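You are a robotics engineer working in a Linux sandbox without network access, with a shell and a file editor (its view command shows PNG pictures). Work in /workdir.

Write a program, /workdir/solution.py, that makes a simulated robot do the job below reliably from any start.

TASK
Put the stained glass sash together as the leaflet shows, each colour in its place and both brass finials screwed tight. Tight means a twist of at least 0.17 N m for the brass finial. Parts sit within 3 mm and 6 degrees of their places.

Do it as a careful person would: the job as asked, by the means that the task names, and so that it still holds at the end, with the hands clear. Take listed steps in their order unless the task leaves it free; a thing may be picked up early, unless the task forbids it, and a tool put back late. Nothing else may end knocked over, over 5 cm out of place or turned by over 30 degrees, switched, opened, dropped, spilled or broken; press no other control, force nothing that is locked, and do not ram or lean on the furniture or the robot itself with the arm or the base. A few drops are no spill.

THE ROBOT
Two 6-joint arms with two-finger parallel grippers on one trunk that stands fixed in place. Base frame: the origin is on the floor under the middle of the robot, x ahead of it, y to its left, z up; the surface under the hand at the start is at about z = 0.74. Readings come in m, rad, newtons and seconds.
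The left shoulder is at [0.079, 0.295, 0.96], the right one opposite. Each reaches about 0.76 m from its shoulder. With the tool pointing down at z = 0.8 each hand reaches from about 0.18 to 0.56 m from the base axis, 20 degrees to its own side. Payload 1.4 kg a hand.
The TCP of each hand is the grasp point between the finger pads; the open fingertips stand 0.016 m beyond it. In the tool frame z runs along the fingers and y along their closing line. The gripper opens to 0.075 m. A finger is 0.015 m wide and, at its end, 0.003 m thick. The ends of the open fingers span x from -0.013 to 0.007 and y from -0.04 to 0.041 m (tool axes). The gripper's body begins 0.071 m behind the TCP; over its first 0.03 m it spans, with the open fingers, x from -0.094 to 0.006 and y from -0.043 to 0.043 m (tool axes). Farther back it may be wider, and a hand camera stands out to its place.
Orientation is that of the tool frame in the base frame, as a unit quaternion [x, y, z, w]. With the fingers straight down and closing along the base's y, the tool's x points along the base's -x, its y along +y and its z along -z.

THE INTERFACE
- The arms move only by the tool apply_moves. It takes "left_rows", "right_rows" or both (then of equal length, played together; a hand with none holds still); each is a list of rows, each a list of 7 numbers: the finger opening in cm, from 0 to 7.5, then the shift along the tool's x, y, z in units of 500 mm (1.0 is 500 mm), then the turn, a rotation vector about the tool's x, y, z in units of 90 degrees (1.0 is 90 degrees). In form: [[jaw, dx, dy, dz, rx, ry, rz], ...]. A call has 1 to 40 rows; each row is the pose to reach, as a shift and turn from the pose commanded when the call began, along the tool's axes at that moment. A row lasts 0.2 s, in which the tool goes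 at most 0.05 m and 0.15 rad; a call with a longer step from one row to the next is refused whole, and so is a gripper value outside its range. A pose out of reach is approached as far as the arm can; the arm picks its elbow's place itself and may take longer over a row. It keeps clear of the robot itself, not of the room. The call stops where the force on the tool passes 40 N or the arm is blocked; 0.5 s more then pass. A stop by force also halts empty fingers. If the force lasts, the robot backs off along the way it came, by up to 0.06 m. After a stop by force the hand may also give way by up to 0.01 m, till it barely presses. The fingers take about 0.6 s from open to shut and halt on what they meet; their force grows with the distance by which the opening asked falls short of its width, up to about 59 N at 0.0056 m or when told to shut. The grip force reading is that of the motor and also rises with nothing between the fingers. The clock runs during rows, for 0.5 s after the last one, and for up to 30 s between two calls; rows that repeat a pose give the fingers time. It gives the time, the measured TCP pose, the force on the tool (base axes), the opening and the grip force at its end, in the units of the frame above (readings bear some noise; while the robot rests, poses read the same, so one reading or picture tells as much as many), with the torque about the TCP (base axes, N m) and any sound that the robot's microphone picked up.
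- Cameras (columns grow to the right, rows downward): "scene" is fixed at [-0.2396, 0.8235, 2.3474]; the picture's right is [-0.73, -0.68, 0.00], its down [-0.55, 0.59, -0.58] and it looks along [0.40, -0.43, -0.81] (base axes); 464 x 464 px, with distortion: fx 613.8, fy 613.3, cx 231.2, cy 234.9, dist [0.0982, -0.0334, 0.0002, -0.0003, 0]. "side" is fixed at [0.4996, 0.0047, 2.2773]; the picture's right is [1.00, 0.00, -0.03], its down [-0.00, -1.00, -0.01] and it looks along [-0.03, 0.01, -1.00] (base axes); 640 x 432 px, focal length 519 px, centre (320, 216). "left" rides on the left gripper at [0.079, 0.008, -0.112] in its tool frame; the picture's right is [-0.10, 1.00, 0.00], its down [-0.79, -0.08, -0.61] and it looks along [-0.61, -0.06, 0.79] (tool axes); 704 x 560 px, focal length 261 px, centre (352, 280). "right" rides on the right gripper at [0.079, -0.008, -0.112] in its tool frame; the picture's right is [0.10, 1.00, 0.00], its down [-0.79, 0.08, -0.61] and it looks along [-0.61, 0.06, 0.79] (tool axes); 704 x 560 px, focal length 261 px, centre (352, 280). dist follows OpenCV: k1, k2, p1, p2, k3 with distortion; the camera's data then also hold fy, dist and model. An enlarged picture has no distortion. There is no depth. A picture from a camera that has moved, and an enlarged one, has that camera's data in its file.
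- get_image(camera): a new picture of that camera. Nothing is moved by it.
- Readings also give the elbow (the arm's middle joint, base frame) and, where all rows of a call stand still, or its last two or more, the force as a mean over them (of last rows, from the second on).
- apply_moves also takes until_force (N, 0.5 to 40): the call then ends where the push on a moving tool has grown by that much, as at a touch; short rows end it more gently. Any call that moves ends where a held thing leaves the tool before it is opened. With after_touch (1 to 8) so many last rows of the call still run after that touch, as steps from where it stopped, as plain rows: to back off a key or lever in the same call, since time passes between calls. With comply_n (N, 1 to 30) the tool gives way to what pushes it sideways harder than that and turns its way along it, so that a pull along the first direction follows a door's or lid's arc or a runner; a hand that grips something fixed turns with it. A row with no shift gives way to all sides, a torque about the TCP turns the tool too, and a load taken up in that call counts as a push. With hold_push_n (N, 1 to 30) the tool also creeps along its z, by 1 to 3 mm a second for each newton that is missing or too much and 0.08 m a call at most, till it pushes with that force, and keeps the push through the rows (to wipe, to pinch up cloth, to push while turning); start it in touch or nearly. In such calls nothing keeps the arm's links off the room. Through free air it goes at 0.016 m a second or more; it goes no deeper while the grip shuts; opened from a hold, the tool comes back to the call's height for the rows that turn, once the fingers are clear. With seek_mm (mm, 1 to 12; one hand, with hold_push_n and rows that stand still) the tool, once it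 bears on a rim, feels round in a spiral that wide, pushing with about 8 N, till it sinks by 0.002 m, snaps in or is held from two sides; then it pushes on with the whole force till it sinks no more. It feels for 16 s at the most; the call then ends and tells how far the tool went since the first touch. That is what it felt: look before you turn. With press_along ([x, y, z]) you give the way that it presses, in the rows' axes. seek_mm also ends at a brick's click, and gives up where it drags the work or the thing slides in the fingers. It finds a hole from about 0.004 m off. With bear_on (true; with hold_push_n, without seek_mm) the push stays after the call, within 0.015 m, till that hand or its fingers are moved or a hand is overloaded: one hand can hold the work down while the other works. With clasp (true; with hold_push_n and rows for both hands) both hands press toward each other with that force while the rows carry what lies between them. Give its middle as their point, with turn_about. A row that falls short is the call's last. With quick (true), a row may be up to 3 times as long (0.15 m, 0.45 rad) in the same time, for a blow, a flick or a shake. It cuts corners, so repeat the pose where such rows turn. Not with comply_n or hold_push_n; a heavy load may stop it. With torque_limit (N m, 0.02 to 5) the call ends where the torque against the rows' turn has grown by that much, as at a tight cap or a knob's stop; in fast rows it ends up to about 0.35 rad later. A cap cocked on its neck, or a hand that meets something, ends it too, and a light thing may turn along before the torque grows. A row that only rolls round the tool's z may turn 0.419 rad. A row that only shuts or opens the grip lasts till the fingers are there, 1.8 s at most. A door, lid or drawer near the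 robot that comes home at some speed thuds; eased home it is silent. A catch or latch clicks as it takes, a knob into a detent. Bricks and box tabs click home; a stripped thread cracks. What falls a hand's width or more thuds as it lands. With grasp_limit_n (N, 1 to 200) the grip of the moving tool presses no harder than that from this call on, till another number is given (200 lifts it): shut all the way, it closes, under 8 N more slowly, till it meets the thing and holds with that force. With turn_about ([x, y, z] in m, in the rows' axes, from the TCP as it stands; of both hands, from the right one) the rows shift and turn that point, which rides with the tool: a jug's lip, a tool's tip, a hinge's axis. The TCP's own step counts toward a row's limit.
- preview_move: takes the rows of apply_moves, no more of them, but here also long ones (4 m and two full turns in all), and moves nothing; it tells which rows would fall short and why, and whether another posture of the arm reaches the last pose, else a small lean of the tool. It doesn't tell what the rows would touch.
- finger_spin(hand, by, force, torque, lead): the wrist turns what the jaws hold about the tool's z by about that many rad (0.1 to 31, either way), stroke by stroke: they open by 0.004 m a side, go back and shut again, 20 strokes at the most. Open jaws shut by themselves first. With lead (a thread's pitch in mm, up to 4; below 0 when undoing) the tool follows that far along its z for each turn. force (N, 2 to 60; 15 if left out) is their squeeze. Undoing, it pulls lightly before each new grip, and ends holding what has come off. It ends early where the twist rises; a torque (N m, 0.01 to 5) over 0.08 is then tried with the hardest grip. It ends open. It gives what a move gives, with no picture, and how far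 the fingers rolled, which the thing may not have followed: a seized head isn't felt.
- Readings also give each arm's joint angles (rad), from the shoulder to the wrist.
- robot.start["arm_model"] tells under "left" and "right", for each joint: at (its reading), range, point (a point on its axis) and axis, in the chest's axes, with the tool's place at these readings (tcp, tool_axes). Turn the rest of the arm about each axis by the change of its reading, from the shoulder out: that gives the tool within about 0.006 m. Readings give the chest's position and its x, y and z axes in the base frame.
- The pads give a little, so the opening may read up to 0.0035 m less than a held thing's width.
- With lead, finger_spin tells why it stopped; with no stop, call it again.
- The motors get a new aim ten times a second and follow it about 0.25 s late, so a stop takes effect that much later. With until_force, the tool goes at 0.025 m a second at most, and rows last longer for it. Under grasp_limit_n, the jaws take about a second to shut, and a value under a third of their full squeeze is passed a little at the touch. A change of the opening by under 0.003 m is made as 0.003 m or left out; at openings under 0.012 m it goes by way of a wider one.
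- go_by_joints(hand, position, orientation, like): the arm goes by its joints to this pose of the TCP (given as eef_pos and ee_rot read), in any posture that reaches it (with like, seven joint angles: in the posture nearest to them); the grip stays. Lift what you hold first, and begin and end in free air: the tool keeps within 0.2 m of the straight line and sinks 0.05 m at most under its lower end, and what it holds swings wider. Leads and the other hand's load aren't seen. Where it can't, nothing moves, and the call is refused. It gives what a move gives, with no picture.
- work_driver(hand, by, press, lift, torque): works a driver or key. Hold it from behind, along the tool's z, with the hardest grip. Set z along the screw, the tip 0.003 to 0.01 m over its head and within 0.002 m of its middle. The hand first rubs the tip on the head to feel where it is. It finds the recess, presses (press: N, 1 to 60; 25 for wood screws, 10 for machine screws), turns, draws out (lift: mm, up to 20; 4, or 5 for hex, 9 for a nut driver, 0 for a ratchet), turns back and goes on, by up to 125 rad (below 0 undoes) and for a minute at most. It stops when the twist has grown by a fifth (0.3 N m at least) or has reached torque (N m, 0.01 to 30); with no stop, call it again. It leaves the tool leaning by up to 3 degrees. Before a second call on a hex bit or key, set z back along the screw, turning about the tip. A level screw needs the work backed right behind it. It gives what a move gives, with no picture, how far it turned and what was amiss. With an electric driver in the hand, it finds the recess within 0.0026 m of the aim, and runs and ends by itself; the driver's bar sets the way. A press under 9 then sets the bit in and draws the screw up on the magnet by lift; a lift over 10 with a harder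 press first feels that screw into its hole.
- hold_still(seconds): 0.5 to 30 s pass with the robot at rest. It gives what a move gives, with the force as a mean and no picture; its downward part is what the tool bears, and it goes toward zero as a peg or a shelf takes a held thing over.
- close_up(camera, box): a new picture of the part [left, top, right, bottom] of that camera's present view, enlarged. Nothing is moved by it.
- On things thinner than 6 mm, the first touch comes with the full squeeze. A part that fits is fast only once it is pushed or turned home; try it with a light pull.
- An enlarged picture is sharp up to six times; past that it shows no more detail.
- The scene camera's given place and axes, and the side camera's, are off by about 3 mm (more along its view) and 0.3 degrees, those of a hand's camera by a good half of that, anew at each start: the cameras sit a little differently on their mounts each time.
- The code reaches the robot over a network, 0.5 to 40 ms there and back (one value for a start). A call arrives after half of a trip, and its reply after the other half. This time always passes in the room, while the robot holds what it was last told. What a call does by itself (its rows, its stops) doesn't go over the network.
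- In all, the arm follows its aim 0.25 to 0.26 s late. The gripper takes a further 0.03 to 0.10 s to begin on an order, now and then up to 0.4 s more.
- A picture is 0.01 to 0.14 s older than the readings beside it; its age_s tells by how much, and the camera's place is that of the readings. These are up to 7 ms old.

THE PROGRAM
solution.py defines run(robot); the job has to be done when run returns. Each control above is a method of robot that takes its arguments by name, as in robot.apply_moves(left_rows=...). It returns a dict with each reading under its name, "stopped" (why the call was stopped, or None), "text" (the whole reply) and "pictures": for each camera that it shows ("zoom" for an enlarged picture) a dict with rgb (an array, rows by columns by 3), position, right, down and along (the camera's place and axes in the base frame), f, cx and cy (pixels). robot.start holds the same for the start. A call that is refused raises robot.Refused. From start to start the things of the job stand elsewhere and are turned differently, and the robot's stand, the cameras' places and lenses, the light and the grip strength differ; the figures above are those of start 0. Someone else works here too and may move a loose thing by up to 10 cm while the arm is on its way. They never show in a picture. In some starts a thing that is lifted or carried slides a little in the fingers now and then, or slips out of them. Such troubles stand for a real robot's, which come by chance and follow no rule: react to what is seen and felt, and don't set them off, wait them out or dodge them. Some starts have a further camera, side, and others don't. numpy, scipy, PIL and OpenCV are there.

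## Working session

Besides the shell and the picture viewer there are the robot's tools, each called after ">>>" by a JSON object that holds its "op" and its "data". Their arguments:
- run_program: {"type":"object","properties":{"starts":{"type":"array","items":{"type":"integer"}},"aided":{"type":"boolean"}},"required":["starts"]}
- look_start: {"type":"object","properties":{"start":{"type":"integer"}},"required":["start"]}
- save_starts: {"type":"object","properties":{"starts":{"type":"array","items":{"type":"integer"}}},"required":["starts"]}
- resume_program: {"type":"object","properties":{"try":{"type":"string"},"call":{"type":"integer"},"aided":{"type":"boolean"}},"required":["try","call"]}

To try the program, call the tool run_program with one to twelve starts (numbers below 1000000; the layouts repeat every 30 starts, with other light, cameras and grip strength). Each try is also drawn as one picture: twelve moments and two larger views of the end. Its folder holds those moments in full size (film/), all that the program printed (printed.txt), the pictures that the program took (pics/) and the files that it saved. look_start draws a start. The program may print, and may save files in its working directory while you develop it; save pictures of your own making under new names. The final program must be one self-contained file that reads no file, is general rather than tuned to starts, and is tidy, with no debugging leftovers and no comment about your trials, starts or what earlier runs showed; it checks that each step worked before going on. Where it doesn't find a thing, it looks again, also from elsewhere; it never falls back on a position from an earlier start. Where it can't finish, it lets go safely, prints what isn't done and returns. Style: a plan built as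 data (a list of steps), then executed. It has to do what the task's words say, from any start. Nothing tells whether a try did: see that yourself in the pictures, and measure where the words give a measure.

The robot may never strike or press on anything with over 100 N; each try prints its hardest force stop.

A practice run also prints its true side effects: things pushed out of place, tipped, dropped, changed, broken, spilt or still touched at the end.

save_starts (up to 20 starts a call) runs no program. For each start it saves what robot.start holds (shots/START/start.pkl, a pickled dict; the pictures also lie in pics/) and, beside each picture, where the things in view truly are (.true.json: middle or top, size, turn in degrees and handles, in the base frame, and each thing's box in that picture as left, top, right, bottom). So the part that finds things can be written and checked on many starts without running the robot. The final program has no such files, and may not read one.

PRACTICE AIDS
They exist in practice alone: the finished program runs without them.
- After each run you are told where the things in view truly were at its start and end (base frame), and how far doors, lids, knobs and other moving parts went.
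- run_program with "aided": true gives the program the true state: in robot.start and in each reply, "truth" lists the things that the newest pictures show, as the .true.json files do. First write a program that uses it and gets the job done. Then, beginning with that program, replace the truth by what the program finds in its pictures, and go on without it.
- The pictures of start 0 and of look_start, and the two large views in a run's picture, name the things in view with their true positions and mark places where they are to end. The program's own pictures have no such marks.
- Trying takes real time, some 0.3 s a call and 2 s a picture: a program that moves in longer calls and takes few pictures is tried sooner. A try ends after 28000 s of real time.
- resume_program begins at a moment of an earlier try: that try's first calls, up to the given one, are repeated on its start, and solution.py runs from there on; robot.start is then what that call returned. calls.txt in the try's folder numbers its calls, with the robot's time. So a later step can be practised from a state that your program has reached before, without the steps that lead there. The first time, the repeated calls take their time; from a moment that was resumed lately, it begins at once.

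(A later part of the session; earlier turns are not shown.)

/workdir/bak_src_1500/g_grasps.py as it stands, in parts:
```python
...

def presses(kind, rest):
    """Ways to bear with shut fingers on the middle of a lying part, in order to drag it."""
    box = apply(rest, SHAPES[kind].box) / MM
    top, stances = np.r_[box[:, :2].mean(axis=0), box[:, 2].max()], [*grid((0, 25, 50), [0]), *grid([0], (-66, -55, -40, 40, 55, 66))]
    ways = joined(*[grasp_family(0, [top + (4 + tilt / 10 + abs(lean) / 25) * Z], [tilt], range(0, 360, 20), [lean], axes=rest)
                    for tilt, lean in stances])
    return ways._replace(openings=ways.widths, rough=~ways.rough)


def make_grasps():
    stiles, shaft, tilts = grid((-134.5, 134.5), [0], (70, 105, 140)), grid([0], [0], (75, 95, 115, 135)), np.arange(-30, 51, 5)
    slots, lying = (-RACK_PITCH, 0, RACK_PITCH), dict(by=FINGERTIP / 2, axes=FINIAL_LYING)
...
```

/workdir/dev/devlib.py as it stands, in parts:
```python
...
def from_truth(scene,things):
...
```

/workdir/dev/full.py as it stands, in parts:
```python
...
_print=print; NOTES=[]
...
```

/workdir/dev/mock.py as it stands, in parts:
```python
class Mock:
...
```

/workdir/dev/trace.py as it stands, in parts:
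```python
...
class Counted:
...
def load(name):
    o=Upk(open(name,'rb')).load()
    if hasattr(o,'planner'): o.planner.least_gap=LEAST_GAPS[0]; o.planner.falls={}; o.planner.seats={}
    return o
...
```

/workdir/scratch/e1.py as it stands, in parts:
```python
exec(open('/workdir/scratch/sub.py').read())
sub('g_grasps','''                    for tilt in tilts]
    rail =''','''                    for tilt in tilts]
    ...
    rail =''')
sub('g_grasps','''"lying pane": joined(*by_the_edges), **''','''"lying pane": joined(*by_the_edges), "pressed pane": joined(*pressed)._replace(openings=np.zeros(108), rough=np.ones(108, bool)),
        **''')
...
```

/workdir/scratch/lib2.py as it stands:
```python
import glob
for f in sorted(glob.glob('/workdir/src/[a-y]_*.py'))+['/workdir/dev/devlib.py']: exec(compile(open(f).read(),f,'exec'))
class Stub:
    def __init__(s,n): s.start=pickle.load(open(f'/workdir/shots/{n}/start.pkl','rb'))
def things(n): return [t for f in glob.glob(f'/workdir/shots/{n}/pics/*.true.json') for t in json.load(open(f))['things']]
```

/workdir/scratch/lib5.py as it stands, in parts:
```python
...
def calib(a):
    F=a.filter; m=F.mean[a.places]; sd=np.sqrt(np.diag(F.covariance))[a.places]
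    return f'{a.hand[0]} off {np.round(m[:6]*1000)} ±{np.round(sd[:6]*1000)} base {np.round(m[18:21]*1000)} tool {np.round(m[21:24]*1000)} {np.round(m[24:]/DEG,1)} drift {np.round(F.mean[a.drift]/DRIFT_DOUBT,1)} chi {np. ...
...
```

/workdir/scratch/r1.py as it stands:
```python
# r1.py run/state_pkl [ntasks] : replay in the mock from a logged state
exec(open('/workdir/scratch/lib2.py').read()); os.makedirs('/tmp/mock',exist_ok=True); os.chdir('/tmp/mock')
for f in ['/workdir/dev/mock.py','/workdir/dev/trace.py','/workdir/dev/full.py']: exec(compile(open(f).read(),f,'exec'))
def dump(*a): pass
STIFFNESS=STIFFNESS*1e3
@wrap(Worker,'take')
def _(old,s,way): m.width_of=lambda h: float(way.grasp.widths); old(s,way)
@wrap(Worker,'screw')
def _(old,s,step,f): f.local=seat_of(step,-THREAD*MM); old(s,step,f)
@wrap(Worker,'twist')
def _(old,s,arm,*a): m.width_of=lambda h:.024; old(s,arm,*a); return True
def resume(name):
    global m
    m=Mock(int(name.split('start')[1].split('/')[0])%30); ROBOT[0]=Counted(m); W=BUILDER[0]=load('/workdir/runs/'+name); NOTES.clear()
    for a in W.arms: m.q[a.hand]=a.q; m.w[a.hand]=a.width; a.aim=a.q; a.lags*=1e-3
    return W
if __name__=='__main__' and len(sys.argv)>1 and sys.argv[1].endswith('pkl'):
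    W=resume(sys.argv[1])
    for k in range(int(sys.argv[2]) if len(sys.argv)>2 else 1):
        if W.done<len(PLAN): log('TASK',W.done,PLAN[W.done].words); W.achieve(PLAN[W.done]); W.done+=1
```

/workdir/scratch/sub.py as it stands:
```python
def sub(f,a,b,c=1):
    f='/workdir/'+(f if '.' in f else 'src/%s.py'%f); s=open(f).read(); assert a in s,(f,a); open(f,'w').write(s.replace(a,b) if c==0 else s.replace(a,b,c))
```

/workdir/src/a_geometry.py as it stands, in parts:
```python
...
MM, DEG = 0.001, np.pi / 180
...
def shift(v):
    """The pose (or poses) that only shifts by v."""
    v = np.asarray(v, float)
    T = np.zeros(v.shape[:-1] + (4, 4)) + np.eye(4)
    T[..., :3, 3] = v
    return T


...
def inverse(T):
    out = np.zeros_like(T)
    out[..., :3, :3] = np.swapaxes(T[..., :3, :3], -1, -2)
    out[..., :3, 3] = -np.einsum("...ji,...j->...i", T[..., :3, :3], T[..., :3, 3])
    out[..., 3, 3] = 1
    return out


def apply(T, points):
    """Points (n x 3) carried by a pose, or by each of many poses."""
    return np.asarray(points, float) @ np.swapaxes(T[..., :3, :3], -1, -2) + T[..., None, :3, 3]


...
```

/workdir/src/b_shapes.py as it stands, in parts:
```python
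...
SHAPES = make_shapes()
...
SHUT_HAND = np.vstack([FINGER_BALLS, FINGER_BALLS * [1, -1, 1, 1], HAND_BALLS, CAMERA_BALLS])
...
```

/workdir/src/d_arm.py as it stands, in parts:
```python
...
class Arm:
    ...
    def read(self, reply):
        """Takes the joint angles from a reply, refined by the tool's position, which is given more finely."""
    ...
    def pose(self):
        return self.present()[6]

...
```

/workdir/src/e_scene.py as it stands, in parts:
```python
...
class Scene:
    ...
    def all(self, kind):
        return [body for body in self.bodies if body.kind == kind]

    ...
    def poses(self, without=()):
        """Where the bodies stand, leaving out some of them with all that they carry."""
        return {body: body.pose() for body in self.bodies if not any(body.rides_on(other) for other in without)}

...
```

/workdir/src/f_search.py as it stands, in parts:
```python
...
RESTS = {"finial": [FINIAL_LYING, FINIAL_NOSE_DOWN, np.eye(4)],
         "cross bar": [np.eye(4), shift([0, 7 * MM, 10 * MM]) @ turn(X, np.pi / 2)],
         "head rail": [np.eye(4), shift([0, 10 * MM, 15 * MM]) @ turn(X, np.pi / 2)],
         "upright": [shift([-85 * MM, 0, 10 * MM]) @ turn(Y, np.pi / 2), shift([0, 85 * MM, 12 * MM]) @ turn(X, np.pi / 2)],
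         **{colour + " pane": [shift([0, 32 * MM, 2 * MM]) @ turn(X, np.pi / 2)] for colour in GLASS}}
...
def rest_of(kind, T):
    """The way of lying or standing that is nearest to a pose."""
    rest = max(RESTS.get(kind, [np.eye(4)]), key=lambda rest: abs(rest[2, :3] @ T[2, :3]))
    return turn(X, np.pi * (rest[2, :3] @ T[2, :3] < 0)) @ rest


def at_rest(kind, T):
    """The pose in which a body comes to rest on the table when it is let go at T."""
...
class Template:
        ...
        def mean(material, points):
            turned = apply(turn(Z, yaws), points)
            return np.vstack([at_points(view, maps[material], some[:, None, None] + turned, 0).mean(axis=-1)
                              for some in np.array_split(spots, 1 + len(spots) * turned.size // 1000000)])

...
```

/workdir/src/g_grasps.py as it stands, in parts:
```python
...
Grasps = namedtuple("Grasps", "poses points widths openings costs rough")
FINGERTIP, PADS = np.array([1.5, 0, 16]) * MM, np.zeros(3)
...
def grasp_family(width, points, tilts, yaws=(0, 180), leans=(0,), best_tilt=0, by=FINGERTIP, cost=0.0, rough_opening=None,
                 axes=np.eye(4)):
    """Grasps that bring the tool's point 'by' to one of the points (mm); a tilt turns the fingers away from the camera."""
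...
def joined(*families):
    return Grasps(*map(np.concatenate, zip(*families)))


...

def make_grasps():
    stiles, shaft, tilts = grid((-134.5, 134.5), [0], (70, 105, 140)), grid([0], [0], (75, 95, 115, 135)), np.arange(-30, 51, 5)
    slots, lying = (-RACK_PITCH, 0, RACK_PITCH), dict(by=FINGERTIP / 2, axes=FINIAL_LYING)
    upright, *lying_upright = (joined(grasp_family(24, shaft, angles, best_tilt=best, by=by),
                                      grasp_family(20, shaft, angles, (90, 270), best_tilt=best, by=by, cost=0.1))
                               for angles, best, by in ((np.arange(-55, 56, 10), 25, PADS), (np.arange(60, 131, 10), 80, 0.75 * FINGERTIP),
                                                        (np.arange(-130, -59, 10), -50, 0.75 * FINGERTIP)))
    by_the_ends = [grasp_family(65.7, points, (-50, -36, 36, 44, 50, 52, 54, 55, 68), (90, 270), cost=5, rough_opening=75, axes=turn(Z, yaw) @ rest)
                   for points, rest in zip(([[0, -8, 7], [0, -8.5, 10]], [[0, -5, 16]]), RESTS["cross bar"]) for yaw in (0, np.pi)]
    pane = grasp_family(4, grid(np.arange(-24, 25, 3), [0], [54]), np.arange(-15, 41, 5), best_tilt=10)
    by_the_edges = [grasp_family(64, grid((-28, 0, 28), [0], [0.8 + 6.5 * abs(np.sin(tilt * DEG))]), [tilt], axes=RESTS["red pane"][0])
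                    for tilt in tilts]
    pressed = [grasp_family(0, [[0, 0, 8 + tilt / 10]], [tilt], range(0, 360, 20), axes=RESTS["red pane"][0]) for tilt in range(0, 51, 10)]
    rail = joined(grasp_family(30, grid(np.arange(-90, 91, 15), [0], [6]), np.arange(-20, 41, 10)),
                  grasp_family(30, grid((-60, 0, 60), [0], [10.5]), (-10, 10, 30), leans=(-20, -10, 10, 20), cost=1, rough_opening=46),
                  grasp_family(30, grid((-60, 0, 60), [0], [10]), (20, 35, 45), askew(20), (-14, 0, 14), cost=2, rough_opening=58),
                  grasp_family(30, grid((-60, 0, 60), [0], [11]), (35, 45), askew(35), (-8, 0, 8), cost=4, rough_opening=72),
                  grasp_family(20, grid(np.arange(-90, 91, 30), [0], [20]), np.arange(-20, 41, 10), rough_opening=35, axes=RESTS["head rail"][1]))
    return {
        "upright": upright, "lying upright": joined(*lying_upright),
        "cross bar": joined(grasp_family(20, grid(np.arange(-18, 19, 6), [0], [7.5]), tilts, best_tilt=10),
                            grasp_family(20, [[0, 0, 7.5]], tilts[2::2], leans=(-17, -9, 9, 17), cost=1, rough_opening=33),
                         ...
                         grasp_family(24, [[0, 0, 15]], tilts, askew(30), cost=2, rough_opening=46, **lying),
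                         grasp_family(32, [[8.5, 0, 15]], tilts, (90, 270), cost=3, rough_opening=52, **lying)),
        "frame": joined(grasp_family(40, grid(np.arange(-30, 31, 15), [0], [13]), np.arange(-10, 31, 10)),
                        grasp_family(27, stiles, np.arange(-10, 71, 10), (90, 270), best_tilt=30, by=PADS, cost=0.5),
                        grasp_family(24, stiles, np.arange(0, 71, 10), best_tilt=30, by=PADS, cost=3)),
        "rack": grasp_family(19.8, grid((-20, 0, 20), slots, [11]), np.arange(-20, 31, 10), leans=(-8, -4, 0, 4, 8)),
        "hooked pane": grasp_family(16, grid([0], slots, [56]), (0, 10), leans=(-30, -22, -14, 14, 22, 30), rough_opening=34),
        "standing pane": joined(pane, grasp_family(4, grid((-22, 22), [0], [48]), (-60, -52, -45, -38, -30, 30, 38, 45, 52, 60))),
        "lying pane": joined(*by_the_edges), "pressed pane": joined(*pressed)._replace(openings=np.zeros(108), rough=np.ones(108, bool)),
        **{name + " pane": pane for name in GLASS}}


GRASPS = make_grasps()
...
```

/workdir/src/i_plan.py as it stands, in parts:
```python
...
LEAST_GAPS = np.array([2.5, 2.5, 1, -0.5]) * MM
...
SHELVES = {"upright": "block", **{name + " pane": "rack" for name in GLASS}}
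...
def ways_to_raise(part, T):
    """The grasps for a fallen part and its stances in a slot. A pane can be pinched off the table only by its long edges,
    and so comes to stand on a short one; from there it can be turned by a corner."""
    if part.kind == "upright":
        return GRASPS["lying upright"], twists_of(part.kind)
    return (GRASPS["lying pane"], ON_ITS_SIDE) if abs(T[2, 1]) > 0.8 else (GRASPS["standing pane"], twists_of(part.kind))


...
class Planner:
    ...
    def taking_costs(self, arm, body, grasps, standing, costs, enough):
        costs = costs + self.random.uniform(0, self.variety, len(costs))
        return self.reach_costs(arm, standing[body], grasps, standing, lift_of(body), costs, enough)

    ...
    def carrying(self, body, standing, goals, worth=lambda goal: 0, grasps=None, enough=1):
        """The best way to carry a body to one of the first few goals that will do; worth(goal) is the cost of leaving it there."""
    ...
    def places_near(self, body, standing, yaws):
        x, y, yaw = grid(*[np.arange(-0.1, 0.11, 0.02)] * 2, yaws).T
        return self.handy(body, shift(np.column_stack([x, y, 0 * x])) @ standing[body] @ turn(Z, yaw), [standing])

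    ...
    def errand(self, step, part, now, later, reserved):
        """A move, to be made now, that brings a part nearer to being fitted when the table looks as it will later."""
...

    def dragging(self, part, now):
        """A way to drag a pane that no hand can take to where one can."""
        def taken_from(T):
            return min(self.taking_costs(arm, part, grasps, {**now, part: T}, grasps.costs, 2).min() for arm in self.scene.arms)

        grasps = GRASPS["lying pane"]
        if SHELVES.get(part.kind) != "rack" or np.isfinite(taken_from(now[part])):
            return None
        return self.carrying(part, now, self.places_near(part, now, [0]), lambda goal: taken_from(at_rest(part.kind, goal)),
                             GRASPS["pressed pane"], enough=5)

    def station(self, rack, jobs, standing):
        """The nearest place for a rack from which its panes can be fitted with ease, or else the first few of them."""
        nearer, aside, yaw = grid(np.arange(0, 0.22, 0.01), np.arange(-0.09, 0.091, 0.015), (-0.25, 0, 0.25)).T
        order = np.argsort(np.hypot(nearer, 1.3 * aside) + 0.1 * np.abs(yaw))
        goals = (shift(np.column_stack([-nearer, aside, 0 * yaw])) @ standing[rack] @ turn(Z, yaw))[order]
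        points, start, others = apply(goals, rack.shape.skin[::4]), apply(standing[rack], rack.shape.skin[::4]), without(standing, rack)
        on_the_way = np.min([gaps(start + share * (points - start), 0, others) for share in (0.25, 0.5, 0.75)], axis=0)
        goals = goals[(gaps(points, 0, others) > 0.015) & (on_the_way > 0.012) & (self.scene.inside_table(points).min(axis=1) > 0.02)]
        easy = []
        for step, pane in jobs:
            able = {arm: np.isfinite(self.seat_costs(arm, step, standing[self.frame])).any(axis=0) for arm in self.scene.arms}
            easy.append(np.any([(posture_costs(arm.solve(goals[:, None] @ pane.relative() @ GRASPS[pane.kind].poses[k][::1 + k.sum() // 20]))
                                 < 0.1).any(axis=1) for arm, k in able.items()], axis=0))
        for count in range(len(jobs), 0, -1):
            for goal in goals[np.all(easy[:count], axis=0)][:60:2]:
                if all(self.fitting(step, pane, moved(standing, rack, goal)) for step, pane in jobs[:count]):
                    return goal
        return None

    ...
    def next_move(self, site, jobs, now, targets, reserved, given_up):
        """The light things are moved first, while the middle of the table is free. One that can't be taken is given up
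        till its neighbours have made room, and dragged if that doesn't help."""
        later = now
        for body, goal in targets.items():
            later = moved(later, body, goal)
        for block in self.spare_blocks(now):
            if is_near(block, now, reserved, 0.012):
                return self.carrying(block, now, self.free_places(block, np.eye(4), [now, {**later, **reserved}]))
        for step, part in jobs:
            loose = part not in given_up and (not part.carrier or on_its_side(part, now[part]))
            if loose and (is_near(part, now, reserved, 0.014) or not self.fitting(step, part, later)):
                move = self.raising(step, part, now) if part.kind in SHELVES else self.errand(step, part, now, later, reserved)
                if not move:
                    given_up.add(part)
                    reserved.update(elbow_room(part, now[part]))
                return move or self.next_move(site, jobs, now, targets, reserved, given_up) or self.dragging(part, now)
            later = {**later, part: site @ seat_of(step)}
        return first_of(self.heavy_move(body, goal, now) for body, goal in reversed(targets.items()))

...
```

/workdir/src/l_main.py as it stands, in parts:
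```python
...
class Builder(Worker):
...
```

```bash
cd /workdir; cp solution.py final_038.py; rm -rf bak_src_038; cp -r src bak_src_038
sed -n 1,58p src/d_arm.py; sed -n 60,156p src/a_geometry.py
```

```text
# ---------------------------------------------------------------------------------------------------------------------
# An arm. Its true pose differs from the readings by the joints' offsets, sag and play, by a twist of the whole that the joints
# take up, and by a twist of the tool; the filter learns them all. Its joints trail their aim by their friction, which each
# move allows for.

FRICTION = np.array([3.5, 11, 8, 6.5, 7.5, 7]) / 1000
MOST_LAG = np.array([16, 30, 22, 20, 18, 17]) / 1000
SMALLEST_STEP = np.array([0.4, 4, 3, 3, 4, 4]) / 1000
PLAY = np.array([2.9, 0, 0, 0, 0.9, 0.8]) / 1000
SAG = np.array([0, 0.6, 0.9, 10, 22, 10]) / 1000
USUAL_ERRORS = np.r_[[0, 0.008, 0, 0, 0, 0], SAG, PLAY, [0, 0, 0.8 * MM, 0, -1 * DEG, 0], np.zeros(6)]
ARM_DOUBT = np.r_[[0.01, 0.008, 0.01, 0.04, 0.03, 0.04], SAG * [0, 0.5, 0.6, 0.2, 0.2, 0.4], PLAY * 0.3, doubt(1, [0.15, 0.45, 0.1]), doubt(2.5, 0.3)]
DRIFT_DOUBT = doubt(1.2, 0.3)
ERROR_PACE = 0.012
JOINT_MARGIN = np.array([0.05, 0.05, 0.25, 0.03, 0.3, 0.05])
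STIFFNESS = np.array([80, 80, 80, 40, 12, 12])
OPEN = 0.075


class Stopped(Trouble):
    """A move ended before its time."""


def strides(hand, path):
    """The length of each step of a path of joint angles, with a turn of 3 rad counting as a metre."""
    tools = chain(hand, path)[:, 6]
    steps = inverse(tools[:-1]) @ tools[1:]
    turns = np.maximum(Rotation.from_matrix(steps[:, :3, :3]).magnitude(), np.abs(np.diff(path, axis=0)).max(axis=1))
    return np.maximum(np.linalg.norm(steps[:, :3, 3], axis=1), turns / 3) + 1e-9


def error_twists(hand, q, slack, masses):
    """The twist that each of an arm's errors gives its tool."""
    links = chain(hand, q)
    joints = joint_twists(hand, links)
    return np.hstack([joints, joints * gravity_load(hand, links, masses), -joints * slack, np.eye(6), adjoint(links[6])])


def error_coupling(hand):
    """Pointing down in the middle of its range, a hand is where it reads: the arm as a whole is shifted by what its errors add there."""
    middle = np.array([0.4, 0.3 * SIDE[hand], 0.9])
    shifts = (adjoint(shift(-middle)) @ error_twists(hand, joints_for(hand, shift(middle) @ turn(Y, np.pi)), 0, ARM_MASSES))[:3]
    coupling, others = np.eye(len(ARM_DOUBT)), np.r_[:18, 21:24]
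    coupling[18:21, others] = -shifts[:, others]
    return coupling


class Arm:
    def __init__(self, robot, filter_, hand):
        self.robot, self.filter, self.hand, self.other, self.remembered, self.burden = robot, filter_, hand, None, {}, []
        self.places, self.drift, self.coupling = filter_.extend(ARM_DOUBT), filter_.extend(DRIFT_DOUBT), error_coupling(hand)
        self.q, self.slack = np.delete(robot.start[hand + "_joint angles"], 2), np.zeros(6)
        self.read(robot.start)
        self.aim, self.jaw, self.lags, self.astray = self.q, OPEN, np.array([-FRICTION, FRICTION]), True
        self.camera = Camera(self, robot.start["pictures"][hand])

    out = np.zeros_like(T)
    out[..., :3, :3] = np.swapaxes(T[..., :3, :3], -1, -2)
    out[..., :3, 3] = -np.einsum("...ji,...j->...i", T[..., :3, :3], T[..., :3, 3])
    out[..., 3, 3] = 1
    return out


def apply(T, points):
    """Points (n x 3) carried by a pose, or by each of many poses."""
    return np.asarray(points, float) @ np.swapaxes(T[..., :3, :3], -1, -2) + T[..., None, :3, 3]


def as_pose(twist):
    return pose(twist[:3], Rotation.from_rotvec(twist[3:]))


def as_twist(T):
    return np.r_[T[:3, 3], Rotation.from_matrix(T[:3, :3]).as_rotvec()]


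def adjoint(T):
    """Carries a twist from the axes of T to the outer axes."""
    R = T[:3, :3]
    return np.block([[R, skew(T[:3, 3]) @ R], [np.zeros((3, 3)), R]])


def between(A, B, count):
    """Poses on the straight way from A (left out) to B."""
    step = as_twist(inverse(A) @ B)
    return np.array([A @ as_pose(step * (k + 1) / count) for k in range(count)])


def grid(*axes):
    return np.array(list(itertools.product(*axes)), float)


# ---------------------------------------------------------------------------------------------------------------------
# Kinematics of the arms, for one set of joint angles or for many at once.

SIDE = {"left": 1.0, "right": -1.0}
JOINT_LOW = np.array([-2.583, -1.536, 0.3, -1.536, 0.035, -2.059])
JOINT_HIGH = np.array([3.019, 2.059, 3.054, 1.536, 3.107, 2.059])
JOINT_ZERO = np.array([0, 0, 0, 0, np.pi / 2, 0])
LINKS = np.array([[0.02, 0, 0], [0, 0, 0.264], [-0.06, 0, 0.245], [0, 0, 0.074], [0, 0, 0], [0.044, 0, 0.1663]])
ARM_MASSES = [(1, LINKS[1] / 2, 1.2), (2, LINKS[2] / 2, 1.0), (3, LINKS[3] / 2, 0.85), (5, [0, 0, 0.066], 0.6)]


def arm_base(hand):
    return np.array([0.06, 0.3 * SIDE[hand], 0.96])


def joint_axes(hand):
    return np.array([-SIDE[hand] * Z, Y, Y, Y, -SIDE[hand] * X, -SIDE[hand] * Z])


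def chain(hand, q):
    """The poses of the six links, each at its joint, and last that of the tool."""
    T, poses = shift(arm_base(hand)), []
    for j, axis in enumerate(joint_axes(hand)):
        poses.append(T @ turn(axis, q[..., j] - JOINT_ZERO[j]))
        T = poses[-1] @ shift(LINKS[j])
    return np.stack(poses + [T], axis=-3)


def joint_twists(hand, links):
    """The twist that a turn of each joint gives the tool (6 x 6, in base axes about the base's origin)."""
    axes = np.einsum("...jab,jb->...ja", links[..., :6, :3, :3], joint_axes(hand))
    return np.swapaxes(np.concatenate([np.cross(links[..., :6, :3, 3], axes), axes], axis=-1), -1, -2)


def joints_for(hand, T):
    """The joint angles, elbow up, that put the tool at T; NaN where T is too far away."""
    side, R = SIDE[hand], T[..., :3, :3]
    wrist = T[..., :3, 3] - R @ LINKS[5] - arm_base(hand)
    heading = np.arctan2(wrist[..., 1], wrist[..., 0])
    R = turn(Z, -heading)[..., :3, :3] @ R
    pitch = np.arctan2(R[..., 0, 2], R[..., 2, 2]) % (2 * np.pi)
    lean = np.arcsin(np.clip(R[..., 1, 2], -1, 1))
    roll = np.arctan2(R[..., 1, 0], R[..., 1, 1])
    out = np.hypot(wrist[..., 0], wrist[..., 1]) - LINKS[0, 0] - LINKS[3, 2] * np.sin(pitch)
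    up = wrist[..., 2] - LINKS[3, 2] * np.cos(pitch)
    upper, fore = np.linalg.norm(LINKS[1:3], axis=1)
    cos = (out ** 2 + up ** 2 - upper ** 2 - fore ** 2) / (2 * upper * fore)
    bend = np.arccos(np.where(np.abs(cos) <= 1, cos, np.nan))
    shoulder = np.arctan2(out, up) - np.arctan2(fore * np.sin(bend), upper + fore * cos)
    elbow = bend + np.arctan2(-LINKS[2, 0], LINKS[2, 2])
    return np.stack([-side * heading, shoulder, elbow, pitch - shoulder - elbow, np.pi / 2 + side * lean, -side * roll], -1)


def gravity_load(hand, links, masses):
    """The torque at each joint from masses, each given as link, centre and kg."""
    axes = np.einsum("...jab,jb->...ja", links[..., :6, :2, :3], joint_axes(hand))
    load = np.zeros(axes.shape[:-1])
    for k, centre, mass in masses:
        lever = apply(links[..., k, :, :], [centre]) - links[..., :6, :3, 3]
        load += (np.arange(6) <= k) * 9.81 * mass * (axes[..., 1] * lever[..., 0] - axes[..., 0] * lever[..., 1])
    return load
```

View /workdir/runs/038_start375/film.png

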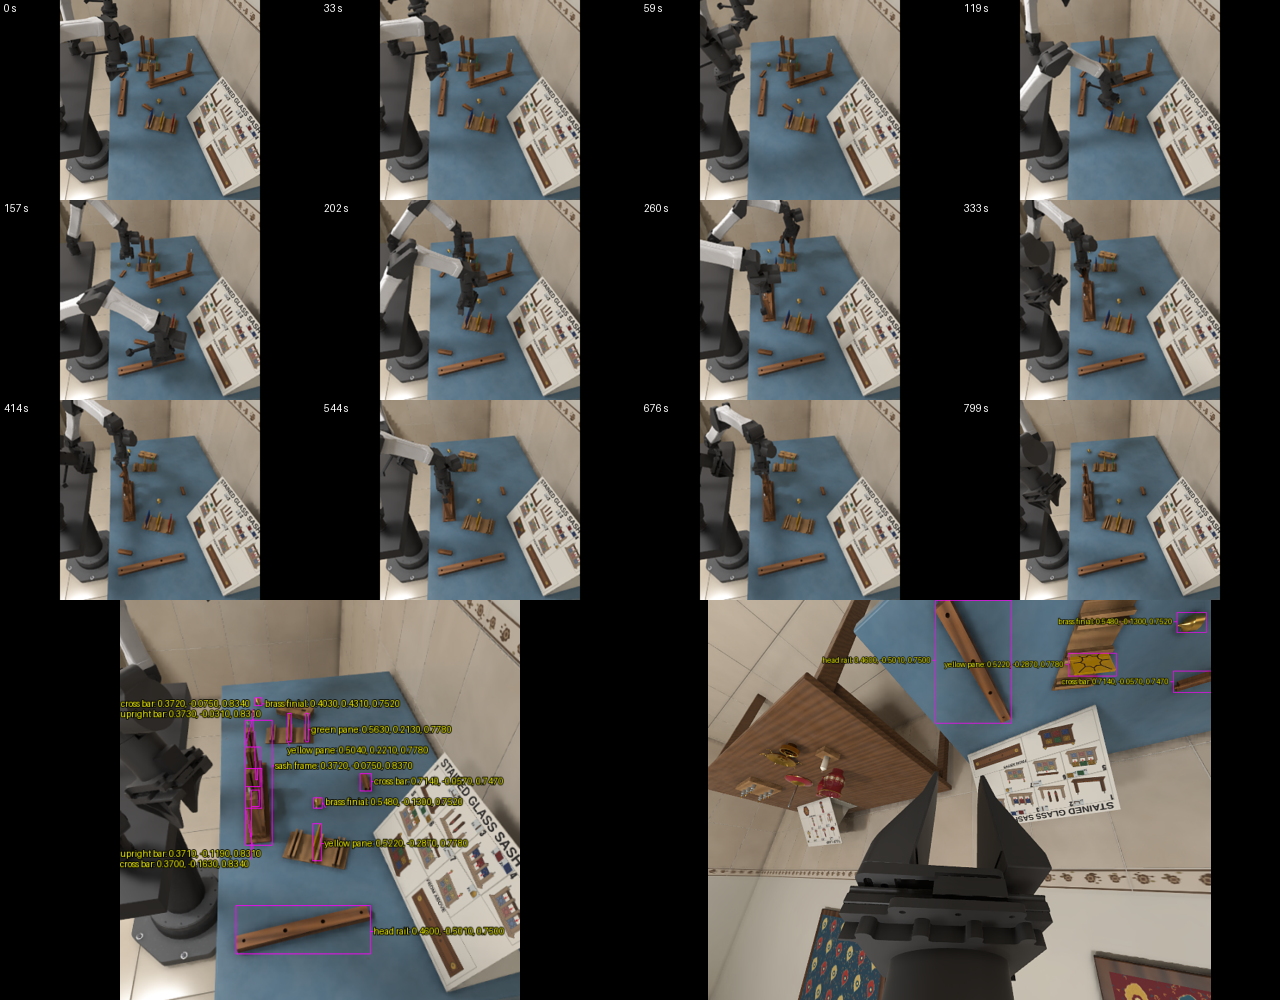

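```bash
cd /workdir; export OMP_NUM_THREADS=1; cat > scratch/u5.py <<'E'
exec(open('/workdir/scratch/r1.py').read().split("if __name__")[0])
CAL=np.load('/workdir/scratch/calib.npy'); m=Mock(15); ROBOT[0]=Counted(m); W=Builder(ROBOT[0]); from_truth(W.scene,things(15)); P=W.planner
b=max(W.scene.all('cross bar'),key=lambda b:b.pose()[0,3]); T0=b.pose(); arm=W.arms[1]
def slack(g,T0=T0):
    out=[]
    for c in CAL[::max(1,len(CAL)//14)]:
        for a,x in zip(W.arms,c): W.scene.filter.mean[a.places]=x
        lo,hi=-.06,.06
        for _ in range(7):
            d=(lo+hi)/2
            if any(np.isfinite(P.taking_costs(a,b,g,{b:shift(d*X)@T0},g.costs,1)).any() for a in W.arms): lo=d
            else: hi=d
        out.append(round(lo*1000))
    return sorted(out)
if __name__=='__main__' and len(sys.argv)==1:
  for gap in LEAST_GAPS[[0,-1]]:
    P.least_gap=gap; _print(gap,'now',slack(GRASPS['cross bar']))
    for a in (10,20):
        _print('  askew',a,slack(grasp_family(65.7,[[0,s*d,z] for s in(1,-1) for d in (8-33*np.sin(a*DEG),) for z in (7,10)],(44,50,52,54,55),(90+a,90-a,270+a,270-a),rough_opening=75)))
    _print('  tip at centre in plane',slack(grasp_family(0,[[0,0,16]],(44,50,52,54,55,57),range(0,360,10),rough_opening=1)))
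    _print('  lean press',slack(grasp_family(0,[[0,0,19]],(0,),range(0,360,10),(55,62,66,-55,-62,-66),rough_opening=1)))
E
timeout 550 python scratch/u5.py 2>&1 | tail -20
```

```text
0.0025 now [-6, -6, 2, 6, 7, 9]
  askew 10 [-60, -60, -60, -60, -60, -60]
  askew 20 [-60, -60, -60, -60, -60, -60]
  tip at centre in plane [-60, -60, -60, -60, -60, -60]
  lean press [-60, -60, -60, -60, -60, -60]
-0.0005 now [2, 2, 8, 12, 13, 16]
  askew 10 [0, 1, 8, 10, 12, 15]
  askew 20 [8, 10, 18, 20, 22, 23]
  tip at centre in plane [-60, -60, -60, -60, -60, -60]
  lean press [58, 59, 59, 59, 59, 59]
```

```bash
cd /workdir; export OMP_NUM_THREADS=1; for d in runs/03[2357]_start*; do grep -m8 " site " $d/log.txt | awk -v d=$d '$1=="[37"||1{n++; if($0~/bad 0/){ok=1; exit}} END{if(!ok||n>2)print d,n,ok}'; done; python - <<'E'
exec(open('/workdir/scratch/sub.py').read())
sub('g_grasps','''    pressed = [grasp_family(0, [[0, 0, 8 + tilt / 10]], [tilt], range(0, 360, 20), axes=RESTS["red pane"][0]) for tilt in range(0, 51, 10)]
''','')
sub('g_grasps','''"lying pane": joined(*by_the_edges), "pressed pane": joined(*pressed)._replace(openings=np.zeros(108), rough=np.ones(108, bool)),
        **''','''"lying pane": joined(*by_the_edges), **''')
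sub('g_grasps','''def make_grasps():''','''def presses(kind, rest):
    """Ways to bear on a lying part with shut fingers, in order to drag it. Slanted fingers reach past its middle, lest it roll."""
    box, yaws = apply(rest, SHAPES[kind].box), range(0, 360, 15)
    ways = joined(grasp_family(0, [0 * Z], (0, 15, 30, 45), yaws),
                  grasp_family(0, [0 * Z], [0], yaws, (-60, -52, -40, 40, 52, 60), by=FINGERTIP - 0.013 * Z))
    lowest = (apply(ways.poses, SHUT_HAND[:, :3])[..., 2] - SHUT_HAND[:, 3]).min(axis=1)
    points = box.mean(axis=0) + np.outer(np.ptp(box[:, 2]) / 2 + 3.5 * MM - lowest, Z)
    return Grasps(inverse(rest) @ shift(points) @ ways.poses, apply(inverse(rest), points), ways.widths, ways.widths, ways.costs, ~ways.rough)


def make_grasps():''')
s=open('src/i_plan.py').read()
a=s.index('    def dragging(self'); b=s.index('    def station(self')
s=s[:a]+'''    def least_taking_cost(self, part, standing):
        grasps = ways_to_raise(part, standing[part])[0] if part.kind in SHELVES else GRASPS[part.kind]
        return min(self.taking_costs(arm, part, grasps, standing, grasps.costs, 2).min() for arm in self.scene.arms)

    def dragging(self, part, now, world):
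        """For a part that no hand can take in that world, a way to drag it to where one can."""
        def taken_from(goal):
            return self.least_taking_cost(part, {**now, part: at_rest(part.kind, goal)})

        if np.isfinite(self.least_taking_cost(part, world)):
            return None
        return self.carrying(part, now, self.places_near(part, now, [0]), taken_from, presses(part.kind, rest_of(part.kind, now[part])), 5)

'''+s[b:]
open('src/i_plan.py','w').write(s)
sub('i_plan','''self.errand(step, part, now, later, reserved)
                if not move:''','''self.errand(step, part, now, later, reserved)
                move = move or self.dragging(part, now, {part: now[part]})
                if not move:''')
sub('i_plan','''or self.dragging(part, now)
''','''or self.dragging(part, now, now)
''')
E
cat > scratch/u6.py <<'E'
exec(open('/workdir/scratch/u5.py').read().split("if __name__=='__main__' and len")[0])
_print(slack(presses('cross bar',np.eye(4))))
for dx in (.012,.03,.045):
  now=W.scene.poses(); now[b]=shift(dx*X)@T0; t=time.time(); w=P.dragging(b,now,{b:now[b]}); _print(dx,w and (w.arm,xy(w.goal),w.cost,(now[b]@w.grasp.poses)[:3].round(3)),time.time()-t)
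E
timeout 500 python scratch/u6.py 2>&1 | tail -20
```

```text
runs/032_start135 8 
runs/033_start135 8 
[39, 41, 47, 49, 51, 52]
0.012 (<__main__.Arm object at 0x7ff8eab834d0>, '(63,-16,-91)', np.float64(23.140619499468233), array([[ 0.48, -0.54,  0.69,  0.72],
       [-0.88, -0.3 ,  0.38, -0.06],
       [-0.  , -0.79, -0.62,  0.77]])) 0.19562220573425293
0.03 (<__main__.Arm object at 0x7ff8eab834d0>, '(64,-6,-91)', np.float64(29.488509370663266), array([[ 0.48, -0.44,  0.76,  0.74],
       [-0.88, -0.24,  0.42, -0.06],
       [-0.  , -0.87, -0.5 ,  0.77]])) 0.28758835792541504
0.045 None 0.01444697380065918
```

```bash
cd /workdir && ls && diff -rq src bak_src_038; cmp solution.py final_038.py; wc -l src/*.py
```

```text
__pycache__
bak_src_0345
bak_src_038
bak_src_0630
bak_src_0830
bak_src_0930
bak_src_1145
bak_src_1320
bak_src_1500
bak_src_1540
dev
final_038.py
pics
runs
scratch
shots
solution.py
src
start0
Files src/g_grasps.py and bak_src_038/g_grasps.py differ
Files src/i_plan.py and bak_src_038/i_plan.py differ
   156 src/a_geometry.py
   175 src/b_shapes.py
   261 src/c_model.py
   223 src/d_arm.py
   189 src/e_scene.py
   215 src/f_search.py
    95 src/g_grasps.py
   179 src/h_hands.py
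   495 src/i_plan.py
   149 src/j_survey.py
   279 src/k_work.py
   181 src/l_main.py
  2597 total
```

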